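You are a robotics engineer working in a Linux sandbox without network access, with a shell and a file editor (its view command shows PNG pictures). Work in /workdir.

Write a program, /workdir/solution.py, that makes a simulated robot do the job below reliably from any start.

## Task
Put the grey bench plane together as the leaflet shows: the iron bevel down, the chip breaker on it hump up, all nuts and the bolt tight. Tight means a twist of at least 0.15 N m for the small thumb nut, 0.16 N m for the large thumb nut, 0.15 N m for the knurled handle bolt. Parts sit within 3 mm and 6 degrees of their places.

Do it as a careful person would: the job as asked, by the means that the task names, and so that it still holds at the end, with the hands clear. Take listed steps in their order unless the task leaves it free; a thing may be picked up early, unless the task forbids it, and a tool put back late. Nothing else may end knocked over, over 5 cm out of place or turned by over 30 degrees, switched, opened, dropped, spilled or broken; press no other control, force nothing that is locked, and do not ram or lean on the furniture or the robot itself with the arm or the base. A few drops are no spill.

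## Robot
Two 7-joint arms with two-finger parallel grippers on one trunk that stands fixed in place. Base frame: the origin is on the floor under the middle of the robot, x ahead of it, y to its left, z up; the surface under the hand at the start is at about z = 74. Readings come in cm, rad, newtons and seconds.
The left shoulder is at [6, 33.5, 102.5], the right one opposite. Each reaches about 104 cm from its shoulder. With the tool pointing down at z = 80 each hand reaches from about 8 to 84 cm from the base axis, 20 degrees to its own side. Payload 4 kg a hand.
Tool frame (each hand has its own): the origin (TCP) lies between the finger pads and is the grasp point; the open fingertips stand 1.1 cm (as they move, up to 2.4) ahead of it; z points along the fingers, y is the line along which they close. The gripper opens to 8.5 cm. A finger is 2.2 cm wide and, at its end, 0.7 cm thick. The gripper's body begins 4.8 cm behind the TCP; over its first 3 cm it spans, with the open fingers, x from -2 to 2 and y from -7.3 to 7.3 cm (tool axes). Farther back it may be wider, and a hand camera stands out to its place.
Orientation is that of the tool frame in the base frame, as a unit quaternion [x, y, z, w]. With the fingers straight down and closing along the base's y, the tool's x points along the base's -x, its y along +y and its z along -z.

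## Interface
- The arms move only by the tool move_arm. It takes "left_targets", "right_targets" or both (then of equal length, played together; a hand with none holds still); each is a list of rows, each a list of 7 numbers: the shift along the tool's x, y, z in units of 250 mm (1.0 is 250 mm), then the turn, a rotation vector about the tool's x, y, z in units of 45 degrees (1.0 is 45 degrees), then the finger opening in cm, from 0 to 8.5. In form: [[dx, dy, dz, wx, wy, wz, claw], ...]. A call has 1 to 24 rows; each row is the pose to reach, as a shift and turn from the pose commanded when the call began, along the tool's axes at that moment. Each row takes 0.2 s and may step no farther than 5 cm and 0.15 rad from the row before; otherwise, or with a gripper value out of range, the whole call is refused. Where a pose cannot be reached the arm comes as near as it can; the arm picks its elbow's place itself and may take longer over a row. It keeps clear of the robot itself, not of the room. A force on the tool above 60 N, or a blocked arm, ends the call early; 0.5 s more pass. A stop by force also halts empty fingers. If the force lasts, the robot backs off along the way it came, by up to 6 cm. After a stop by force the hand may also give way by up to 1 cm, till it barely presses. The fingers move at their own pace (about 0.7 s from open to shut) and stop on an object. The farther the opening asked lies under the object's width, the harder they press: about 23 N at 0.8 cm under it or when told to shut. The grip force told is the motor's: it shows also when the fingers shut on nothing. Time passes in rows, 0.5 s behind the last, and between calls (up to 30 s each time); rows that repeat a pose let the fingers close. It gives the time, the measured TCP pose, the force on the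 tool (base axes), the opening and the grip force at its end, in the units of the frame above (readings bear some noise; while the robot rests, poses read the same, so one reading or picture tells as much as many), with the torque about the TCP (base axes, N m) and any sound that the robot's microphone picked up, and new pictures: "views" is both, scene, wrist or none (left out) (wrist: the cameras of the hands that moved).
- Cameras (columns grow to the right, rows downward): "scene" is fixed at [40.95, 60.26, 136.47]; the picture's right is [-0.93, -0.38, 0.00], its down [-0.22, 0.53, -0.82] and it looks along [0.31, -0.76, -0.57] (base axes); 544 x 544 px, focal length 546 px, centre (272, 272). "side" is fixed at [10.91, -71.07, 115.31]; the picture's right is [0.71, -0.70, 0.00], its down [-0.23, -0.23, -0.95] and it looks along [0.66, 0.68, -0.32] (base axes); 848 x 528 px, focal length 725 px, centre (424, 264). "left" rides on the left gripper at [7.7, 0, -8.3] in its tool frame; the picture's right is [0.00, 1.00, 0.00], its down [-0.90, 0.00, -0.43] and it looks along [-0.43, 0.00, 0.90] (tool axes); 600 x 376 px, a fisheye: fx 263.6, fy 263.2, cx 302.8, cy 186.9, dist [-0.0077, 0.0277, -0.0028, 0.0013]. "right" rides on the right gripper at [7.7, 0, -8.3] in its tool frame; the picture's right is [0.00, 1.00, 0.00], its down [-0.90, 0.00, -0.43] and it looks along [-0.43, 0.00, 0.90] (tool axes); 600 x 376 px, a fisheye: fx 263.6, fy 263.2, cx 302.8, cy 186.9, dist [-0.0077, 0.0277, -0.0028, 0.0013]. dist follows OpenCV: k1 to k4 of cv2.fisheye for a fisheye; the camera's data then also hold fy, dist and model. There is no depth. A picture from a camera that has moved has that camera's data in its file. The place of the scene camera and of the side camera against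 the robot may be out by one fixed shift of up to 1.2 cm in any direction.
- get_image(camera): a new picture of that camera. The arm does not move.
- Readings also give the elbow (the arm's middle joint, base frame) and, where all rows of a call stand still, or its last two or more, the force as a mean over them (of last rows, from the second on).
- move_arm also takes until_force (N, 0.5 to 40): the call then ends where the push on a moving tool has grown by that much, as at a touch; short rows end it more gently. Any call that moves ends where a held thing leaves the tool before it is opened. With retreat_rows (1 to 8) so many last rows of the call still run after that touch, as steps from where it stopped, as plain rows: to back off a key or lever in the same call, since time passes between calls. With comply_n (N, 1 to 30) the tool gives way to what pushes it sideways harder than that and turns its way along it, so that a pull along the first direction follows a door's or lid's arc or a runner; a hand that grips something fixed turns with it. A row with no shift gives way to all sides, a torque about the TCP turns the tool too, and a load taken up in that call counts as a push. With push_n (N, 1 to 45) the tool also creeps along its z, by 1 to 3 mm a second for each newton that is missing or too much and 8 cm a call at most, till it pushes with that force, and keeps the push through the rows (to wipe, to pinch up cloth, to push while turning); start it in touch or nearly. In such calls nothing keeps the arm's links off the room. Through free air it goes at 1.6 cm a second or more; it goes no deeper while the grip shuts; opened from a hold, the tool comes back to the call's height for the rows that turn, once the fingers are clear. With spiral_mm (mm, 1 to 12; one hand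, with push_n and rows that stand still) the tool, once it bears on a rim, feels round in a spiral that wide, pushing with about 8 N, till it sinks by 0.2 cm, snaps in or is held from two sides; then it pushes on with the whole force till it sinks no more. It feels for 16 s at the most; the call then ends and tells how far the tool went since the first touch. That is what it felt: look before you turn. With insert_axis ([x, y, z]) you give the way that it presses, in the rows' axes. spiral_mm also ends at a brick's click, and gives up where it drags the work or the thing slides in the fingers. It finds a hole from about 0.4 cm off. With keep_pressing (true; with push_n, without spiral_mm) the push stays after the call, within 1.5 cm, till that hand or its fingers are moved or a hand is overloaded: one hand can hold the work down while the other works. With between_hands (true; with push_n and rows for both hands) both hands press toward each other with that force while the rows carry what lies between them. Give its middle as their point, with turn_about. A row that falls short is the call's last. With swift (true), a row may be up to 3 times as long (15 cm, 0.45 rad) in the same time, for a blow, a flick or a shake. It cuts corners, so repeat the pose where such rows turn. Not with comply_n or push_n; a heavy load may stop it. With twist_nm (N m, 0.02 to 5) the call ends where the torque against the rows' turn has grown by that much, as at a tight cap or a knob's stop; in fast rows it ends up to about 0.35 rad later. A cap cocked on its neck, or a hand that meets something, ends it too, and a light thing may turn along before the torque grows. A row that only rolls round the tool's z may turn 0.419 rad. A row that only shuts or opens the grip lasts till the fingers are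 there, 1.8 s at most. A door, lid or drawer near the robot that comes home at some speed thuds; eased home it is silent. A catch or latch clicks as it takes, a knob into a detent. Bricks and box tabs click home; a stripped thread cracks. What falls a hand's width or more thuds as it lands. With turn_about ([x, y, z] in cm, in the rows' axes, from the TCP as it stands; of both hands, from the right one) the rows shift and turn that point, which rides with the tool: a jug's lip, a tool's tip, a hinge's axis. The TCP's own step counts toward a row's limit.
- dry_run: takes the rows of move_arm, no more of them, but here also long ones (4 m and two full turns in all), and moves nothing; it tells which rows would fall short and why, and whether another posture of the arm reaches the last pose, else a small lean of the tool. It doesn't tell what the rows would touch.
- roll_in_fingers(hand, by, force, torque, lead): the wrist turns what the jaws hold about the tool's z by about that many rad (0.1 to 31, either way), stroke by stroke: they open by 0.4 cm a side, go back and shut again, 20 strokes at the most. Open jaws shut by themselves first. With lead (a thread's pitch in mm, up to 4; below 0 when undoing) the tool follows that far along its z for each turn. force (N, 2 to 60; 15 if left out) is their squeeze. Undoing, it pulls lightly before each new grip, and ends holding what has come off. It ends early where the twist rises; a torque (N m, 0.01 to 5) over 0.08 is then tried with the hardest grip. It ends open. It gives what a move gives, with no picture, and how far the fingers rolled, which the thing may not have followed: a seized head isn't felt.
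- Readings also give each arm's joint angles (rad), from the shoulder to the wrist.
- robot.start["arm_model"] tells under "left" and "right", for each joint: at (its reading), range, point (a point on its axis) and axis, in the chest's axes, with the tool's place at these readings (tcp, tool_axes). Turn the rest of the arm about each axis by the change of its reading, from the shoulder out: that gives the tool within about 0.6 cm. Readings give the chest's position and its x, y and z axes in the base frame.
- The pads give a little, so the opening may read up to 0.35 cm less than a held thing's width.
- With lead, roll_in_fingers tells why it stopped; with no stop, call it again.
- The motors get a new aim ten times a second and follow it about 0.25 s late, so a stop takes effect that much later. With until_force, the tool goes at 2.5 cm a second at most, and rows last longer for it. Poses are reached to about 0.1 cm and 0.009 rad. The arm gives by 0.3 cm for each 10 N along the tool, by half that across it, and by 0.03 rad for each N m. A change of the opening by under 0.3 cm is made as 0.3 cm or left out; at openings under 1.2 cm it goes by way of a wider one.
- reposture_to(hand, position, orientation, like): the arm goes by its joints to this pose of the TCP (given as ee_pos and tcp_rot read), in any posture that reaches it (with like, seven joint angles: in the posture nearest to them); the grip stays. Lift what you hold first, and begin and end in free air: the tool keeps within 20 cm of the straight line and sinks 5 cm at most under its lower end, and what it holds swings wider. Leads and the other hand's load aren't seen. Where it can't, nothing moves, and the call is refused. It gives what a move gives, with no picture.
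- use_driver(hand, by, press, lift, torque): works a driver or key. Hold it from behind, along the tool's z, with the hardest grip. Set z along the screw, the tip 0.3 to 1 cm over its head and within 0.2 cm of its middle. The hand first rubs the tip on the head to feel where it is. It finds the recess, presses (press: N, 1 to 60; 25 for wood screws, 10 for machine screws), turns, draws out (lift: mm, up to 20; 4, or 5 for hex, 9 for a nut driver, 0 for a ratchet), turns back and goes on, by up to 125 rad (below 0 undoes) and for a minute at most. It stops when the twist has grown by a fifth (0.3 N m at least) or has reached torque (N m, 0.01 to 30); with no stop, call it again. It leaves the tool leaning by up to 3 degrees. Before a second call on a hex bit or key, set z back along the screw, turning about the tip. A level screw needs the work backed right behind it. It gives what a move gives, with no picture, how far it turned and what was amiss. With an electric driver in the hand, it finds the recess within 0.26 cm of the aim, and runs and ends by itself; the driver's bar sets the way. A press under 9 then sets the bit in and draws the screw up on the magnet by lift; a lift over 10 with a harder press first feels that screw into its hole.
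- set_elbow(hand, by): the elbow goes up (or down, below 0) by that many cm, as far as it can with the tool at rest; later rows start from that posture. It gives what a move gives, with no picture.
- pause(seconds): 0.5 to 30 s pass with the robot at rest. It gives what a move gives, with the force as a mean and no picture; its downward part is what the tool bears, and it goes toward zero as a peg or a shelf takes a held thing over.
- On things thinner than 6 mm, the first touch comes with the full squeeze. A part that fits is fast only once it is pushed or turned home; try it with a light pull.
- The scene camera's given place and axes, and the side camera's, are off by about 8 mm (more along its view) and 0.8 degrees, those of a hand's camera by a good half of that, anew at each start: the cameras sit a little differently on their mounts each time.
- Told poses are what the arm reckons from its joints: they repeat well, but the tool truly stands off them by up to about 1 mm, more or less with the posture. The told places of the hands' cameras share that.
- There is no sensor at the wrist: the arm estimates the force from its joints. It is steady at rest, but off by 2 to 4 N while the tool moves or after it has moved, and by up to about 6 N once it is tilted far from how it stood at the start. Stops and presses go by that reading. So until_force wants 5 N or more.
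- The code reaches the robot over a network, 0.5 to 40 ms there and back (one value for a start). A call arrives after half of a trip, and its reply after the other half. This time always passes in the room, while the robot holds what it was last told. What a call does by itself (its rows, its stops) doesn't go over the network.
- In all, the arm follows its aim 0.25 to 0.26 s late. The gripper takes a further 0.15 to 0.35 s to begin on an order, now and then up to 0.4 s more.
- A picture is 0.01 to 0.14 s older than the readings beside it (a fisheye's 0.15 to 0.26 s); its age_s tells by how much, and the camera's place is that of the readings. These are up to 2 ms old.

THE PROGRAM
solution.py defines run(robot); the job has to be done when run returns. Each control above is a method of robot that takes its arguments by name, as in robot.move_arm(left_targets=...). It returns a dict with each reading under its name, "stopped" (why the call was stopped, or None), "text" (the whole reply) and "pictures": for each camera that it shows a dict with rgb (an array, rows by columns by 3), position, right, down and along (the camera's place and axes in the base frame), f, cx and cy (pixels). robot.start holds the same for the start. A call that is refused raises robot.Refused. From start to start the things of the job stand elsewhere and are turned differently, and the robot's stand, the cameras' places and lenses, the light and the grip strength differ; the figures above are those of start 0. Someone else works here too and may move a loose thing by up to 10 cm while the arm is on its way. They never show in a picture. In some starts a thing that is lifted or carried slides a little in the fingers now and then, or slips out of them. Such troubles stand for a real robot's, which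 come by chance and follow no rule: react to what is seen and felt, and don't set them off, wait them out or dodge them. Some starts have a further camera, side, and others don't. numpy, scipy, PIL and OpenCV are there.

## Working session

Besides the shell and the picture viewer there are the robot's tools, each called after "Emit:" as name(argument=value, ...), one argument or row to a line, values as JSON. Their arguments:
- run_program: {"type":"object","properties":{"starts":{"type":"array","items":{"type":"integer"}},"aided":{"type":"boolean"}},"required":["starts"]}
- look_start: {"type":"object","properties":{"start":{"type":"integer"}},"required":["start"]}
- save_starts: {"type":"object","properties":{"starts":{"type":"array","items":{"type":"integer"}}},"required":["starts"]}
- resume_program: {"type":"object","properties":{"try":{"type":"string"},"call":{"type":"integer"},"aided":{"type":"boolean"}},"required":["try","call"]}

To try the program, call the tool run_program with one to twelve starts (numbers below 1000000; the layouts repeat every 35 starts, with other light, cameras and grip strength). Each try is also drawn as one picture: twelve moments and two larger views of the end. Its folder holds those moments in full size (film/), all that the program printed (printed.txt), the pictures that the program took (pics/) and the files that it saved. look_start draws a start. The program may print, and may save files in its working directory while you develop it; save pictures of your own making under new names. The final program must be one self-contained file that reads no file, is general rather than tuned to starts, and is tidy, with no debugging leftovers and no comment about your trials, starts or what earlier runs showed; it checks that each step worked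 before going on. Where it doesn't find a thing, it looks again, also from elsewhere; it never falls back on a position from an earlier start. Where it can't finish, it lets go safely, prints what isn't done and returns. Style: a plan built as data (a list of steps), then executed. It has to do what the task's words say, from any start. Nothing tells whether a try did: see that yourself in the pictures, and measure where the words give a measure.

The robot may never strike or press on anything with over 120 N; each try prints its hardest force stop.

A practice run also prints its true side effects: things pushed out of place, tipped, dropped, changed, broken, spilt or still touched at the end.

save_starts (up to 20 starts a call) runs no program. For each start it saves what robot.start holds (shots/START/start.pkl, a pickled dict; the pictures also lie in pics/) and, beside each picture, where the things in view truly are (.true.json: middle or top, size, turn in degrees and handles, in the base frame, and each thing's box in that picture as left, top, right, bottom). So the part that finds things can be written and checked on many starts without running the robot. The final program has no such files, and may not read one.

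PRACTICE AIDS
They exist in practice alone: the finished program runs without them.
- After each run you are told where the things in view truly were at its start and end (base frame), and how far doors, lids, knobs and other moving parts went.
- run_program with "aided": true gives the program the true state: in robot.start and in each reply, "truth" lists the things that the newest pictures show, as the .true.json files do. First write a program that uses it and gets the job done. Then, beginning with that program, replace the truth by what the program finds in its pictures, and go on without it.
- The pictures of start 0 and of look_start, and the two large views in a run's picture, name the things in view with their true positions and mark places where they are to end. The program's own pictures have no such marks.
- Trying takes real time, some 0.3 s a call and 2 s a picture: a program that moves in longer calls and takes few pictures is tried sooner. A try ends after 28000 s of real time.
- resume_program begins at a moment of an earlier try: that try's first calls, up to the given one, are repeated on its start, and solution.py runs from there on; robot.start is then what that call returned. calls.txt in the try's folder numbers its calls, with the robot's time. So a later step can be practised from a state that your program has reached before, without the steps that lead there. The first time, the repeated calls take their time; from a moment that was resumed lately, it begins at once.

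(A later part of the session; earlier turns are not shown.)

```bash
cd /workdir; ls; ls src dev runs
```

```text
__pycache__
dev
lay.py
mont.py
pics
runs
shots
show.py
solution.py
src
start0
dev:
base0.py
base1.py
m1.pkl
m1.py
m2.py
m3.pkl
m3.py
m4.py
m5.py
m6.py
mk.sh
off.py
oldprims.py
rect.py
sf.py
x0.py

runs:
003_start1
004_start5
005_start18
006_start30
007_start30
008_start3
009_start11
010_start11
011_start11
012_start11
013_start11
014_start11
015_start11
016_start11
017_start37
017_start49
017_start50
017_start53
017_start54
017_start58
017_start62
017_start63
017_start68
017_start69
018_start129
018_start164
018_start59
018_start94

src:
a_geometry.py
b_shapes.py
c_models.py
d_vision.py
e_motion.py
z_dev.py
```

```bash
cd /workdir; cat src/a_geometry.py src/b_shapes.py src/c_models.py
```

```text
import copy

import cv2
import numpy as np
from scipy import ndimage
from scipy.spatial import cKDTree
from scipy.spatial.transform import Rotation


# ---------------------------------------------------------------- geometry

X, Y, Z = np.eye(3)
DEG = np.pi / 180
norm = np.linalg.norm


def unit(v):
    return v / (norm(v, axis=-1, keepdims=True) + 1e-12)


def shift(x=0.0, y=0.0, z=0.0):
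    pose = np.eye(4)
    pose[:3, 3] = x, y, z
    return pose


def turn(rotvec):
    pose = np.eye(4)
    pose[:3, :3] = cv2.Rodrigues(np.array(rotvec, float))[0]
    return pose


def rotvec_of(pose):
    return Rotation.from_matrix(pose[:3, :3]).as_rotvec()


def inverse(pose):
    result = np.eye(4)
    result[:3, :3] = pose[:3, :3].T
    result[:3, 3] = -pose[:3, 3] @ pose[:3, :3]
    return result


def rigid(pose):
    """A pose freed of the rounding errors that products of poses pile up."""
    return shift(*pose[:3, 3]) @ turn(rotvec_of(pose))


def apply(pose, points):
    return np.asarray(points) @ pose[:3, :3].T + pose[:3, 3]


def swing(a, b):
    """The shortest rotation vector that takes direction a to direction b."""
    axis = np.cross(a, b)
    return unit(axis) * np.arctan2(norm(axis), np.dot(a, b))


def about(point, rotvec):
    """A turn about an axis through a point."""
    return shift(*point) @ turn(rotvec) @ shift(*-np.asarray(point))


# ------------------------------------------------------------ solid models

def oval(corners=32, power=2.0):
    angle = (np.arange(corners) + 0.5) * 2 * np.pi / corners
    points = np.stack([np.cos(angle), np.sin(angle)], 1)
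    return np.sign(points) * np.abs(points) ** (2 / power)


class Loft:
    """An outline swept along z through levels (z, x offset, x scale, y scale)."""

    def __init__(self, outline, levels, pose=np.eye(4), hollow=False):
        self.outline = np.array(outline, float)
        self.levels = np.array(levels, float)
        self.pose, self.hollow = pose, hollow
        z, offset, sx, sy = self.levels.T[:, :, None]
        ox, oy = self.outline.T
        self.rings = apply(pose, np.stack([offset + sx * ox, sy * oy, z + 0 * ox], -1))

    def edges(self):
        """Every mesh edge as its two ends and the normals of its two faces."""
        here, ahead = self.rings, np.roll(self.rings, -1, 1)
        side = unit(np.cross(ahead[1:] - here[:-1], here[1:] - ahead[:-1]))
        cap = np.broadcast_to(self.pose[:3, 2], side[:1].shape)
        faces = np.concatenate([-cap, -side if self.hollow else side, cap])
        found = [np.stack([here, ahead, faces[:-1], faces[1:]], 2)]
        if not self.hollow:
            found.append(np.stack([here[:-1], here[1:], side, np.roll(side, 1, 1)], 2))
        return np.concatenate([group.reshape(-1, 4, 3) for group in found])

    def contains(self, points):
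        x, y, z = apply(inverse(self.pose), points).T
        heights = self.levels[:, 0]
        offset, sx, sy = (np.interp(z, heights, column) for column in self.levels.T[1:])
        scale = 500 / np.abs(self.outline).max()
        mask = np.zeros((1024, 1024), np.uint8)
        cv2.fillPoly(mask, [np.rint(self.outline * scale + 512).astype(np.int32)], 1)
        col, row = (np.clip(np.rint(v * scale + 512), 0, 1023).astype(int)
                    for v in ((x - offset) / sx, y / sy))
        return (mask[row, col] > 0) & (z >= heights[0]) & (z <= heights[-1])


def lathe(profile, pose=np.eye(4), hollow=False):
    """A round solid from (z, radius) pairs."""
    return Loft(oval(), [(z, 0, r, r) for z, r in profile], pose, hollow)


def bore(x, radius, top):
    return lathe([(0, radius), (top, radius)], shift(x), hollow=True)


def bar(sections, pose=np.eye(4)):
    """A solid of rectangular sections (x, bottom, top, half width)."""
    levels = [(x, -(low + high) / 2, (high - low) / 2, half) for x, low, high, half in sections]
    return Loft([(-1, -1), (1, -1), (1, 1), (-1, 1)], levels, pose @ turn(Y * np.pi / 2))


def pin(radius, height, pose, taper=0.1):
    return lathe([(0, radius), (height - taper, radius), (height, radius - 0.11)], pose)


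class Shape:
    """A union of lofts: edge samples for fitting, voxels for hiding, skin for clearance."""

    CELL = 0.1

    def __init__(self, *lofts, spacing=0.2):
        edges = np.concatenate([loft.edges() for loft in lofts])
        length = norm(edges[:, 1] - edges[:, 0], axis=1)
        count = np.maximum(1, np.rint(length / spacing)).astype(int)
        start, end, self.face_a, self.face_b = np.repeat(edges, count, 0).transpose(1, 0, 2)
        part = np.concatenate([(np.arange(n) + 0.5) / n for n in count])
        self.points = start + (end - start) * part[:, None]
        self.tangents = unit(end - start)
        self.sharp = np.sum(self.face_a * self.face_b, 1) < 0.55
        self.corners = np.concatenate([loft.rings.reshape(-1, 3) for loft in lofts])
        self.slabs = [np.concatenate(pair) for loft in lofts if not loft.hollow
                      for pair in zip(loft.rings, loft.rings[1:])]
        self.low = self.corners.min(0) - 1.5 * self.CELL
        self.middle = (self.corners.min(0) + self.corners.max(0)) / 2
        self.radius = norm(self.corners - self.middle, axis=1).max()
        self.voxels = np.zeros(self.cells(self.corners.max(0)) + 3, bool)
        for loft in lofts:
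            cells = self.cells(loft.rings.reshape(-1, 3))
            cells = np.argwhere(np.ones(np.ptp(cells, axis=0) + 1, bool)) + cells.min(0)
            inside = cells[loft.contains(cells * self.CELL + self.low)]
            self.voxels[tuple(inside.T)] = not loft.hollow
        skin = np.argwhere(self.voxels & ~ndimage.binary_erosion(self.voxels))
        skin = np.random.default_rng(0).permutation(skin)
        self.skin = skin[np.unique(skin // 4, axis=0, return_index=True)[1]] * self.CELL + self.low

    def cells(self, points):
        return np.rint((points - self.low) / self.CELL).astype(int)

    def hides(self, points, eye):
        """Which points the shape hides from an eye, all in the shape's frame."""
        ray = eye - points + 1e-9
        bounds = np.array([self.low, self.low + (np.array(self.voxels.shape) - 1) * self.CELL])
        crossing = (bounds[:, None] - points) / ray
        enter = np.maximum(crossing.min(0).max(1), 0)
        leave = np.minimum(crossing.max(0).min(1), 1)
        hidden = leave > enter
        if hidden.any():
            steps = int(((leave - enter) * norm(ray, axis=1)).max() / (1.5 * self.CELL)) + 2
            along = np.linspace(enter[hidden], leave[hidden], steps)[..., None]
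            cells = self.cells(points[hidden] + along * ray[hidden])
            hidden[hidden] = self.voxels[cells[..., 0], cells[..., 1], cells[..., 2]].any(0)
        return hidden

    def contour(self, eye):
        """The edge samples that show from an eye: points, tangents and points just outside."""
        ray = unit(eye - self.points)
        a, b = np.sum(ray * self.face_a, 1), np.sum(ray * self.face_b, 1)
        keep = np.flatnonzero((a * b < 0) | (self.sharp & (np.minimum(a, b) > 0.1)))
        outside = self.points[keep] + 0.11 * unit(self.face_a[keep] + self.face_b[keep])
        shown = ~self.hides(outside, eye)
        return self.points[keep[shown]], self.tangents[keep[shown]], outside[shown]


# ------------------------------------------- the plane's parts, measured in cm
# In every part's frame x runs towards the plane's heel and z along the way it goes on.

BENCH = 74.0
SOLE = 0.5
CHEEK = [(-13.3, 0.78), (-11, 1.17), (-9, 2.15), (-7, 3.79), (-6, 4.31), (-4.7, 4.58),
         (-3.5, 4.49), (-2, 3.77), (0, 2.13), (3, 1.15), (9.7, 0.76)]
HANDLE_SECTIONS = [(0, -3.74, 3.65), (0.9, -3.77, 3.66), (1.5, -2.78, 3.65), (2.1, -1.48, 3.6),
                   (2.7, -1.14, 3.5), (3.8, -0.82, 3.31), (5.5, -0.97, 2.65), (7.5, -1.58, 1.7),
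                   (8.4, -1.9, 1.52), (9.3, -2.17, 1.42), (9.8, -2.15, 1.68),
                   (10.3, -2.08, 2.17), (10.9, -1.77, 3.21), (11.38, -1.27, 3.87)]
BED = shift(-10.01) @ turn(-Y * 45 * DEG) @ shift(5.4)

BODY = Shape(
    bar([(x, 0, SOLE, half) for x, half in
         [(-14.8, 1.4), (-14.4, 2.49), (-13.6, 3.1), (11.8, 3.1), (14.3, 2.4), (14.8, 1.15)]]),
    *(bar([(x, 0, top, 0.2) for x, top in CHEEK], shift(y=y)) for y in (-2.9, 2.9)),
    Loft([(-7.81, -2.7), (-6.26, -2.7), (-6.26, 2.7), (-7.81, 2.7)],
         [(0, 0, 1, 1), (SOLE, 0, 1, 1)], hollow=True),
    pin(0.38, 6.72, shift(-12.21, 0, SOLE)), pin(0.3, 1.6, shift(3.6, 0, SOLE)),
    pin(0.3, 0.9, shift(7.6, 0, SOLE), 0.25), pin(0.3, 0.9, shift(13, 0, SOLE), 0.25),
    bore(10.6, 0.33, SOLE))
FROG = Shape(
    bar([(-9.75, 0, 0.26, 2.6), (-5.06, 0, 4.95, 2.6), (-5.05, 3.11, 4.96, 2.6),
         (-3.55, 5.43, 6.46, 2.6), (-3.15, 6.05, 6.06, 2.6)]),
    bar([(-5.4, 0, 0.72, 1.8), (1.4, 0, 0.72, 1.8)]), bore(0, 0.44, 0.72),
    pin(0.39, 2.15, BED), pin(0.29, 1.28, BED @ shift(3), 0.25),
    *(bar([(-4.65, 0, 0.01, 0.49), (3.54, 0, 0.01, 0.49)], BED @ shift(y=y))
      for y in (-2.08, 2.08)))
HANDLE = Shape(
    Loft(oval(power=3.6), [(z, (a + b) / 2, (b - a) / 2, 1.15 + 0.004 * z)
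                           for z, a, b in HANDLE_SECTIONS]),
    bore(0, 0.36, 11.38))
IRON = Shape(
    bar([(-6, 0.24, 0.26, 2.555), (-5.45, 0, 0.26, 2.555), (8.15, 0, 0.26, 2.555),
         (10.52, 0, 0.26, 1.57)]),
    bore(0, 0.44, 0.26), bore(3, 0.35, 0.26))
BREAKER = Shape(
    bar([(-5.85, 0, 0.05, 2.55), (-5.4, 0.25, 0.42, 2.55), (-4.9, 0.32, 0.5, 2.55),
         (-4, 0, 0.18, 2.55), (4.74, 0, 0.18, 2.55), (6.34, 0, 0.18, 1.65)]),
    bore(0, 0.44, 0.18), bore(3, 0.36, 0.18))
CAP = Shape(
    bar([(-4.98, 0.25, 0.35, 2.41), (-4.6, 0.33, 0.67, 2.41), (-3.97, 0.3, 0.84, 2.41),
         (-3.8, 0, 0.84, 2.41), (-0.8, 0, 0.84, 2.41), (0.79, 0, 0.84, 1.86),
         (1.97, 0, 0.84, 1.27), (4.81, 0, 0.84, 1.15), (5.44, 0, 0.84, 0.55)]),
    bore(0, 0.47, 0.84), bore(3, 0.39, 0.84))
SMALL_NUT = Shape(lathe([(0, 0.76), (0.63, 0.76), (0.63, 1.04), (1.8, 1.04)]), bore(0, 0.325, 1.8))
LARGE_NUT = Shape(lathe([(0, 0.82), (0.45, 0.82), (0.45, 1.59), (1.4, 1.59)]), bore(0, 0.325, 1.4))
RING = Shape(lathe([(0, 1.57), (0.8, 1.57)]), bore(0, 0.43, 0.8))
KNOB = Shape(
    lathe([(0, 1.34), (0.3, 1.27), (0.8, 1.05), (1.4, 0.93), (2, 0.99), (2.5, 1.3), (3, 1.63),
           (3.6, 1.78), (4.2, 1.69), (4.7, 1.42), (5.05, 1.09), (5.2, 0.78)]),
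    bore(0, 0.42, 5.2))
BOLT = Shape(lathe([(0, 0.28), (12.1, 0.28), (12.1, 1.09), (13.2, 1.09)]))


# ------------------------------------------------ the gripper, in the tool frame

WIDE = 8.5
PAD = Shape(bar([(-1.17, -3.87, 0.03, 0.25), (1.27, -3.87, 0.03, 0.25)]))


def fingertip(gap):
    """How far the fingertips stand ahead of the TCP at an opening."""
    return np.sqrt(5.72 ** 2 - (gap / 2 - 0.48) ** 2) - 3.2


def hand_boxes(gap):
    """Boxes (low corner, high corner) round the half of the hand with positive y."""
    tip, y = fingertip(gap), gap / 2
    return np.array([
        [(-1.15, y, tip - 3.9), (1.15, y + 0.7, tip)],
        [(-0.9, y, tip - 4.2), (0.9, y + 1.35, tip - 0.6)],
        [(-1.45, y, tip - 6), (1.45, y + 3.6, tip - 3.8)],
        [(-1.45, y + 1, tip - 7.5), (1.45, max(y + 3.6, 5.6), tip - 5.4)],
        [(-2, max(0.6, y - 1.5), -5.5), (2, y + 1.3, tip - 5.4)],
        [(-2, 0, -10), (2, 7.3, -4.8)],
        [(-5.6, 0, -35), (4.5, 4.5, -8.4)],
        [(3.7, 0, -13), (10.1, 2.2, -8.1)],
        [(3.7, 0, -17.5), (8.6, 4.7, -13.3)]])


def box_corners(box):
    return np.stack(np.meshgrid(*box.T), -1).reshape(-1, 3)


def finger_hulls(gap):
    """Corners of the boxes that the hand's own camera looks at."""
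    return [box_corners(box) * [1, side, 1] for box in hand_boxes(gap)[:6] for side in (-1, 1)]
```

```bash
cd /workdir; cat src/d_vision.py src/e_motion.py src/z_dev.py
```

```text
# ------------------------------------------------------------------ vision

class Part:
    """A shape that lies on the bench or rides on a carrier: a hand or another part."""

    def __init__(self, shape, place, carrier=None):
        self.shape, self.place, self.carrier = shape, place, carrier

    @property
    def pose(self):
        return self.carrier.pose @ self.place if self.carrier else self.place

    @pose.setter
    def pose(self, pose):
        self.place = rigid(inverse(self.carrier.pose) @ pose if self.carrier else pose)

    def ride_on(self, carrier):
        pose, self.carrier = self.pose, carrier
        self.pose = pose

    def lineage(self):
        return [self, *self.carrier.lineage()] if isinstance(self.carrier, Part) else [self]

    @property
    def middle(self):
        return apply(self.pose, self.shape.middle)

    def hides(self, points, eye):
        back = inverse(self.pose)
        return self.shape.hides(apply(back, points), apply(back, eye))


class Mount:
    """How a hand camera truly sits, relative to its told place."""

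    def __init__(self):
        self.pose = np.eye(4)


def sample(image, pixels, interpolation=cv2.INTER_LINEAR):
    grid = pixels.reshape(-1, pixels.shape[-2], 2).astype(np.float32)
    values = cv2.remap(image, grid, None, interpolation)
    return values.reshape(pixels.shape[:-1] + image.shape[2:])


class View:
    """A picture from a hand camera."""

    def __init__(self, picture, arm):
        self.lens, self.arm, self.mount, self.tool = picture, arm, arm.mount, arm.pose
        axes = np.stack([picture["right"], picture["down"], picture["along"]], 1)
        self.told = shift(*picture["position"]) @ turn(rotvec_of(axes))
        self.image = cv2.GaussianBlur(np.float32(picture["rgb"]), (0, 0), 0.5)
        self.past_hand = self.free_of_hand(arm.pose, arm.gap)
        self.usable = self.past_hand & ~self.silhouette(arm.load, 3) if arm.load else self.past_hand
        self.pads = [Part(PAD, arm.pose @ shift(0, side * (arm.gap / 2 + 0.27), fingertip(arm.gap)))
                     for side in (-1, 1)]

    def carried_along(self):
        """The view of what the hand holds, as if taken from where the hand is now."""
        view = copy.copy(self)
        view.told, view.usable = self.arm.pose @ inverse(self.tool) @ self.told, self.past_hand
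        return view

    @property
    def pose(self):
        return self.told @ self.mount.pose

    def project(self, points):
        x, y, z = np.moveaxis(apply(inverse(self.pose), points), -1, 0)
        lens, radius = self.lens, np.hypot(x, y) + 1e-9
        angle = np.minimum(np.arctan2(radius, z), 1.5)
        if lens.get("model") == "fisheye":
            scale = angle * np.polyval([*lens["dist"][::-1], 1], angle ** 2) / radius
        else:
            scale = np.tan(angle) / radius
        return np.stack([lens["cx"] + lens["f"] * x * scale,
                         lens["cy"] + lens.get("fy", lens["f"]) * y * scale], -1)

    def free_of_hand(self, tool, gap):
        """The pixels inside the lens's circle that the gripper does not cover."""
        mask = np.zeros(self.image.shape[:2], np.uint8)
        centre = round(self.lens["cx"]), round(self.lens["cy"])
        cv2.circle(mask, centre, int(0.48 * mask.shape[1]), 1, -1)
        mask[[0, 1, -2, -1]] = 0
        for corners in finger_hulls(gap):
            pixels = np.rint(self.project(apply(tool, corners))).astype(np.int32)
            cv2.fillConvexPoly(mask, cv2.convexHull(pixels), 0)
        return cv2.erode(mask, np.ones((5, 5), np.uint8))

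    def silhouette(self, part, margin=0):
        mask = np.zeros(self.image.shape[:2], np.uint8)
        for slab in part.shape.slabs:
            pixels = np.rint(self.project(apply(part.pose, slab))).astype(np.int32)
            cv2.fillConvexPoly(mask, cv2.convexHull(pixels), 1)
        return cv2.dilate(mask, np.ones((2 * margin + 1,) * 2, np.uint8))

    def shows(self, pixels):
        return sample(self.usable, pixels, cv2.INTER_NEAREST) > 0


class Outline:
    """The visible edge samples of one part in one view."""

    STEP = 0.5

    def __init__(self, view, part, others=()):
        if part.carrier is view.arm:
            view, others = view.carried_along(), ()
        self.view, self.part = view, part
        eye = view.pose[:3, 3]
        points, tangents, outside = part.shape.contour(apply(inverse(part.pose), eye))
        pixels = view.project(apply(part.pose, points))
        keep = np.zeros(len(points), bool)
        if len(points):
            keep[np.unique(np.floor(pixels / 2.5) @ [1, 4096], return_index=True)[1]] = True
            keep &= view.shows(pixels) | (part in view.pads)
        for other in others:
            if other is not part and other.carrier is not view.arm and keep.any():
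                keep[keep] = ~other.hides(apply(part.pose, outside[keep]), eye)
        self.points, self.tangents = points[keep], tangents[keep]

    def __len__(self):
        return len(self.points)

    def match(self, reach):
        """For each sample: pixels to the nearest clear edge, trust in it, and pixels per cm."""
        view, pose = self.view, self.part.pose
        world = apply(pose, self.points)
        pixels = view.project(world)
        slope = np.stack([view.project(world + 0.01 * a) - pixels for a in (X, Y, Z)], 2) / 0.01
        along = unit(np.einsum("nij,nj->ni", slope, self.tangents @ pose[:3, :3].T))
        across = along[:, ::-1] * [-1, 1]
        offsets = np.arange(-reach - 1, reach + 1.01, self.STEP)
        line = pixels[:, None] + offsets[:, None] * across[:, None]
        a, b, c = (sample(view.image, line + k * along[:, None], cv2.INTER_CUBIC)
                   for k in (-1.2, 0, 1.2))
        mean = (a + b + c) / 3
        contrast = norm(mean[:, 2:] - mean[:, :-2], axis=2)
        askew = norm(c - a, axis=2)[:, 2:-2] / 2.4
        left, peak, right = contrast[:, :-2], contrast[:, 1:-1], contrast[:, 2:]
        offsets = offsets[2:-2]
        trust = np.clip((peak - 1.5 * askew - 2) / 8, 0, 1) * (peak > left) * (peak >= right)
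        merit = trust * np.sqrt(peak) * np.exp(-0.8 * (offsets / reach) ** 2)
        best = np.arange(len(self)), merit.argmax(1)
        bend = np.maximum(2 * peak[best] - left[best] - right[best], 1e-6)
        fine = np.clip((right[best] - left[best]) / (2 * bend), -0.5, 0.5)
        miss = offsets[best[1]] + self.STEP * fine
        return miss, trust[best], np.einsum("ni,nij->nj", across, slope)


def outlines(views, parts, others=()):
    found = (Outline(view, part, [*parts, *others]) for view in views for part in parts)
    return [outline for outline in found if len(outline) >= 8]


def fit(views, parts, freedom, reaches, others=()):
    """Move parts and mounts until the model edges lie on the picture edges.

    freedom maps each movable thing to (frame, spread): how far it may shift along and turn
    about that frame's axes. A mount's frame is the camera's own, given as None."""
    things = list(freedom)
    stiffness = 1 / np.concatenate([freedom[thing][1] for thing in things]) ** 2
    moved = np.zeros(len(stiffness))
    for reach in reaches:
        seen = outlines(views, parts, others)
        seen += [Outline(view, pad) for view in views if view.mount in freedom for pad in view.pads]
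        for _ in range(3):
            normal, pull = np.diag(stiffness), -stiffness * moved
            for outline in seen:
                miss, trust, slope = outline.match(reach)
                world = apply(outline.part.pose, outline.points)
                rows = np.zeros((len(miss), len(moved)))
                for thing in (*outline.part.lineage(), outline.view.mount):
                    if thing in freedom:
                        frame, sign = freedom[thing][0], 1
                        if frame is None:
                            frame, sign = outline.view.pose, -1
                        first = 6 * things.index(thing)
                        lever = np.cross(world - frame[:3, 3], slope)
                        rows[:, first:first + 3] = sign * slope @ frame[:3, :3]
                        rows[:, first + 3:first + 6] = sign * lever @ frame[:3, :3]
                weight = trust / (reach ** 2 + 12 * miss ** 2)
                normal += rows.T @ (rows * weight[:, None])
                pull += rows.T @ (miss * weight)
            step = np.linalg.solve(normal, pull)
            moved += step
            for thing, change in zip(things, step.reshape(-1, 6)):
                frame, motion = freedom[thing][0], shift(*change[:3]) @ turn(change[3:])
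                if frame is None:
                    thing.pose = thing.pose @ motion
                else:
                    thing.pose = frame @ motion @ inverse(frame) @ thing.pose


def edge_support(views, part, others=()):
    """The share of a part's visible model edges that the pictures confirm."""
    hits = total = 0
    for outline in outlines(views, [part], others):
        miss, trust, _ = outline.match(1.5)
        hits += np.sum(trust * (np.abs(miss) < 1.2))
        total += len(outline)
    return hits / (total + 5)


# ------------------------------------------------------------------ motion

DOWN = turn(X * np.pi)


def pointing_down(x, y, z, yaw):
    """The tool pointing down, with its camera on the side that the yaw names."""
    return shift(x, y, z) @ turn(Z * yaw) @ DOWN


class Trouble(Exception):
    """A step did not go as planned."""


class Arm:
    """One arm with its gripper and camera."""

    NEAREST, FARTHEST = 27.0, 72.0

    def __init__(self, robot, hand):
        self.robot, self.hand = robot, hand
        self.side = 1 if hand == "left" else -1
        model = robot.start["arm_model"][hand]
        joints = np.array([*model["point"][1::2], model["tcp"]])
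        self.shoulder = joints[0] + robot.start["chest position"]
        self.upper, self.fore, self.stem = norm(np.diff(joints, axis=0), axis=1)
        self.home = pointing_down(32, 52 * self.side, 106, 40 * DEG * self.side)
        self.mount = Mount()
        self.claw, self.load = WIDE, None
        self.note(robot.start)
        self.aim = self.pose

    def note(self, reply):
        def reading(name):
            return np.array(reply[f"{self.hand}_{name}"])
        rotation = Rotation.from_quat(reading("tcp_rot")).as_rotvec()
        self.pose = shift(*reading("ee_pos")) @ turn(rotation)
        self.force, self.torque = reading("contact_force"), reading("ft_torque")
        self.gap, self.squeeze = float(reading("finger_gap")), float(reading("finger_force"))
        self.joints, self.stopped = reading("joint angles"), reply["stopped"]
        self.reply = reply  # DEV

    def wrist(self, pose):
        """The way from the shoulder to the wrist."""
        return pose[:3, 3] - self.stem * pose[:3, 2] - self.shoulder

    def posture(self, pose):
        """The joint angles that reach a pose with the elbow up."""
        x, y, z = self.wrist(pose)
        cosine = (x * x + y * y + z * z - self.upper ** 2 - self.fore ** 2)
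        elbow = np.arccos(np.clip(cosine / (2 * self.upper * self.fore), -1, 1))
        heading = np.arctan2(y, x)
        lean = np.arctan2(np.hypot(x, y), z) - np.arctan2(
            self.fore * np.sin(elbow), self.upper + self.fore * np.cos(elbow))
        hand = (turn(Z * heading) @ turn(Y * (lean + elbow))).T @ pose
        sway, roll = np.arctan2(hand[1, 2], hand[0, 2]), np.arctan2(-hand[2, 1], hand[2, 0])
        bend = np.arccos(np.clip(hand[2, 2], -1, 1))
        return np.array([-heading * self.side, lean, 0, elbow, sway * self.side, bend,
                         roll * self.side])

    def ease(self, pose):
        """How far a pose is from the arm's limits: below 0 out of reach, 1 comfortable."""
        distance, (sway, bend, roll) = norm(self.wrist(pose)), self.posture(pose)[4:]
        return min(1, (self.FARTHEST - distance) / 4, (distance - self.NEAREST) / 5,
                   (2.2 - abs(sway)) / 0.4, (bend - 0.2) / 0.2, (1.95 - bend) / 0.2,
                   (2.6 - abs(roll)) / 0.5)

    def within_reach(self, pose):
        """A pose moved level, towards the shoulder or away, until the arm reaches it."""
        x, y, z = self.wrist(pose)
        near, far = np.sqrt(np.maximum(np.array([self.NEAREST, self.FARTHEST]) ** 2 - z * z, 1))
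        scale = np.clip(np.hypot(x, y), near, far) / np.hypot(x, y) - 1
        return shift(x * scale, y * scale) @ pose

    def between(self, start, goal, stride=4.0):
        """Poses along a straight line, rolling the way round that the wrist allows."""
        tilt = swing(start[:3, 2], goal[:3, 2])
        twist = rotvec_of(inverse(turn(tilt) @ start) @ goal)[2]
        way = goal[:3, 3] - start[:3, 3]
        if not norm(way) < 200:
            raise Trouble("a goal lies outside the workspace")

        def at(t):
            return shift(*way * t) @ about(start[:3, 3], tilt * t) @ start @ turn(Z * twist * t)

        if abs(twist) + norm(way) / 30 > 0.6:
            rolls = np.unwrap([self.posture(at(t))[6] for t in np.linspace(0, 1, 6)])
            twist -= 2 * np.pi * round(self.side * rolls[-1] / (2 * np.pi))
        rows = int(max(norm(way) / stride, np.hypot(norm(tilt), twist) / 0.13)) + 1
        return [at(k / rows) for k in range(1, rows + 1)]

    def follow(self, poses, claws=None, touching=False, **options):
        """Play poses as rows of move_arm; False if the robot stopped early or fell short."""
        claws = claws or [self.claw] * len(poses)
        for first in range(0, len(poses), 24):
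            rows, back = [], inverse(self.aim)
            for pose, claw in zip(poses[first:first + 24], claws[first:first + 24]):
                step = back @ pose
                rows.append(np.r_[step[:3, 3] / 25, rotvec_of(step) / (45 * DEG), claw].tolist())
            self.note(self.robot.move_arm(**{f"{self.hand}_targets": rows}, **options))
            self.aim, self.claw = rigid(pose), claw
            arrived = not self.stopped and self.is_at(pose, 1.0, 0.06)
            if not arrived or not (touching or self.is_at(pose, 0.2, 0.015)):
                self.aim = self.pose
            if not arrived:
                return False
        return True

    def is_at(self, pose, distance, angle):
        error = inverse(pose) @ self.pose
        return norm(error[:3, 3]) < distance and norm(rotvec_of(error)) < angle

    def line(self, goal, stride=4.0, **options):
        return self.follow(self.between(self.aim, goal, stride), **options)

    def slide(self, way, stride=4.0, **options):
        return self.line(shift(*way) @ self.aim, stride, **options)

    def settle(self, goal):
        """Go to a pose close by, and nudge the tool until its reading agrees."""
        self.line(goal, 1.0)
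        for _ in range(3):
            error = inverse(self.pose) @ goal
            if norm(error[:2, 3]) < 0.05:
                break
            self.follow([self.aim @ shift(*0.55 * error[:3, 3]) @ turn(0.4 * rotvec_of(error))])

    def reposture(self, pose):
        """Go to a pose in free air by the joints, elbow up; False if the robot finds no way."""
        try:
            self.note(self.robot.reposture_to(
                hand=self.hand, position=pose[:3, 3].tolist(), like=self.posture(pose).tolist(),
                orientation=Rotation.from_matrix(pose[:3, :3]).as_quat().tolist()))
        except self.robot.Refused:
            print("reposture refused")  # DEV
            return False
        self.aim = self.pose
        return not self.stopped

    def grip(self, claw):
        self.follow([self.aim], [float(np.clip(claw, 0, WIDE))], touching=True)

    def look(self):
        self.note(self.robot.pause(seconds=0.5))
        picture = self.robot.get_image(camera=self.hand)["pictures"][self.hand]
        dev_save(self, picture)  # DEV
        return View(picture, self)
import pickle, time  # DEV
np.set_printoptions(suppress=True, linewidth=200, precision=3)  # DEV
DEVN = [0]  # DEV
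def dev_save(arm, picture):  # DEV
    DEVN[0] += 1  # DEV
    pickle.dump((picture, {k: v for k, v in arm.reply.items() if k not in ('pictures', 'text')}, arm.hand, arm.mount.pose), open(f'v{DEVN[0]:03d}.pkl', 'wb'))  # DEV
def dev_say(arm, tag):  # DEV
    r = arm.reply; t = [l for l in r['text'].split('\n') if not l.startswith(('left', 'right', 'chest', 'time'))]  # DEV
    print(f"{r['time_s']:.0f}s", tag, arm.pose[:3, 3], 'F', arm.force, 'T', arm.torque, 'gap', arm.gap, r[arm.hand + '_finger_force'], *t)  # DEV
def dev_pose(T):  # DEV
    return f"{np.round(T[:3, 3], 2)}{np.round(rotvec_of(T) / DEG, 1)}"  # DEV
import faulthandler  # DEV
def dev_watchdog(seconds): faulthandler.dump_traceback_later(seconds, exit=True, file=open('watchdog.txt', 'w'))  # DEV
```

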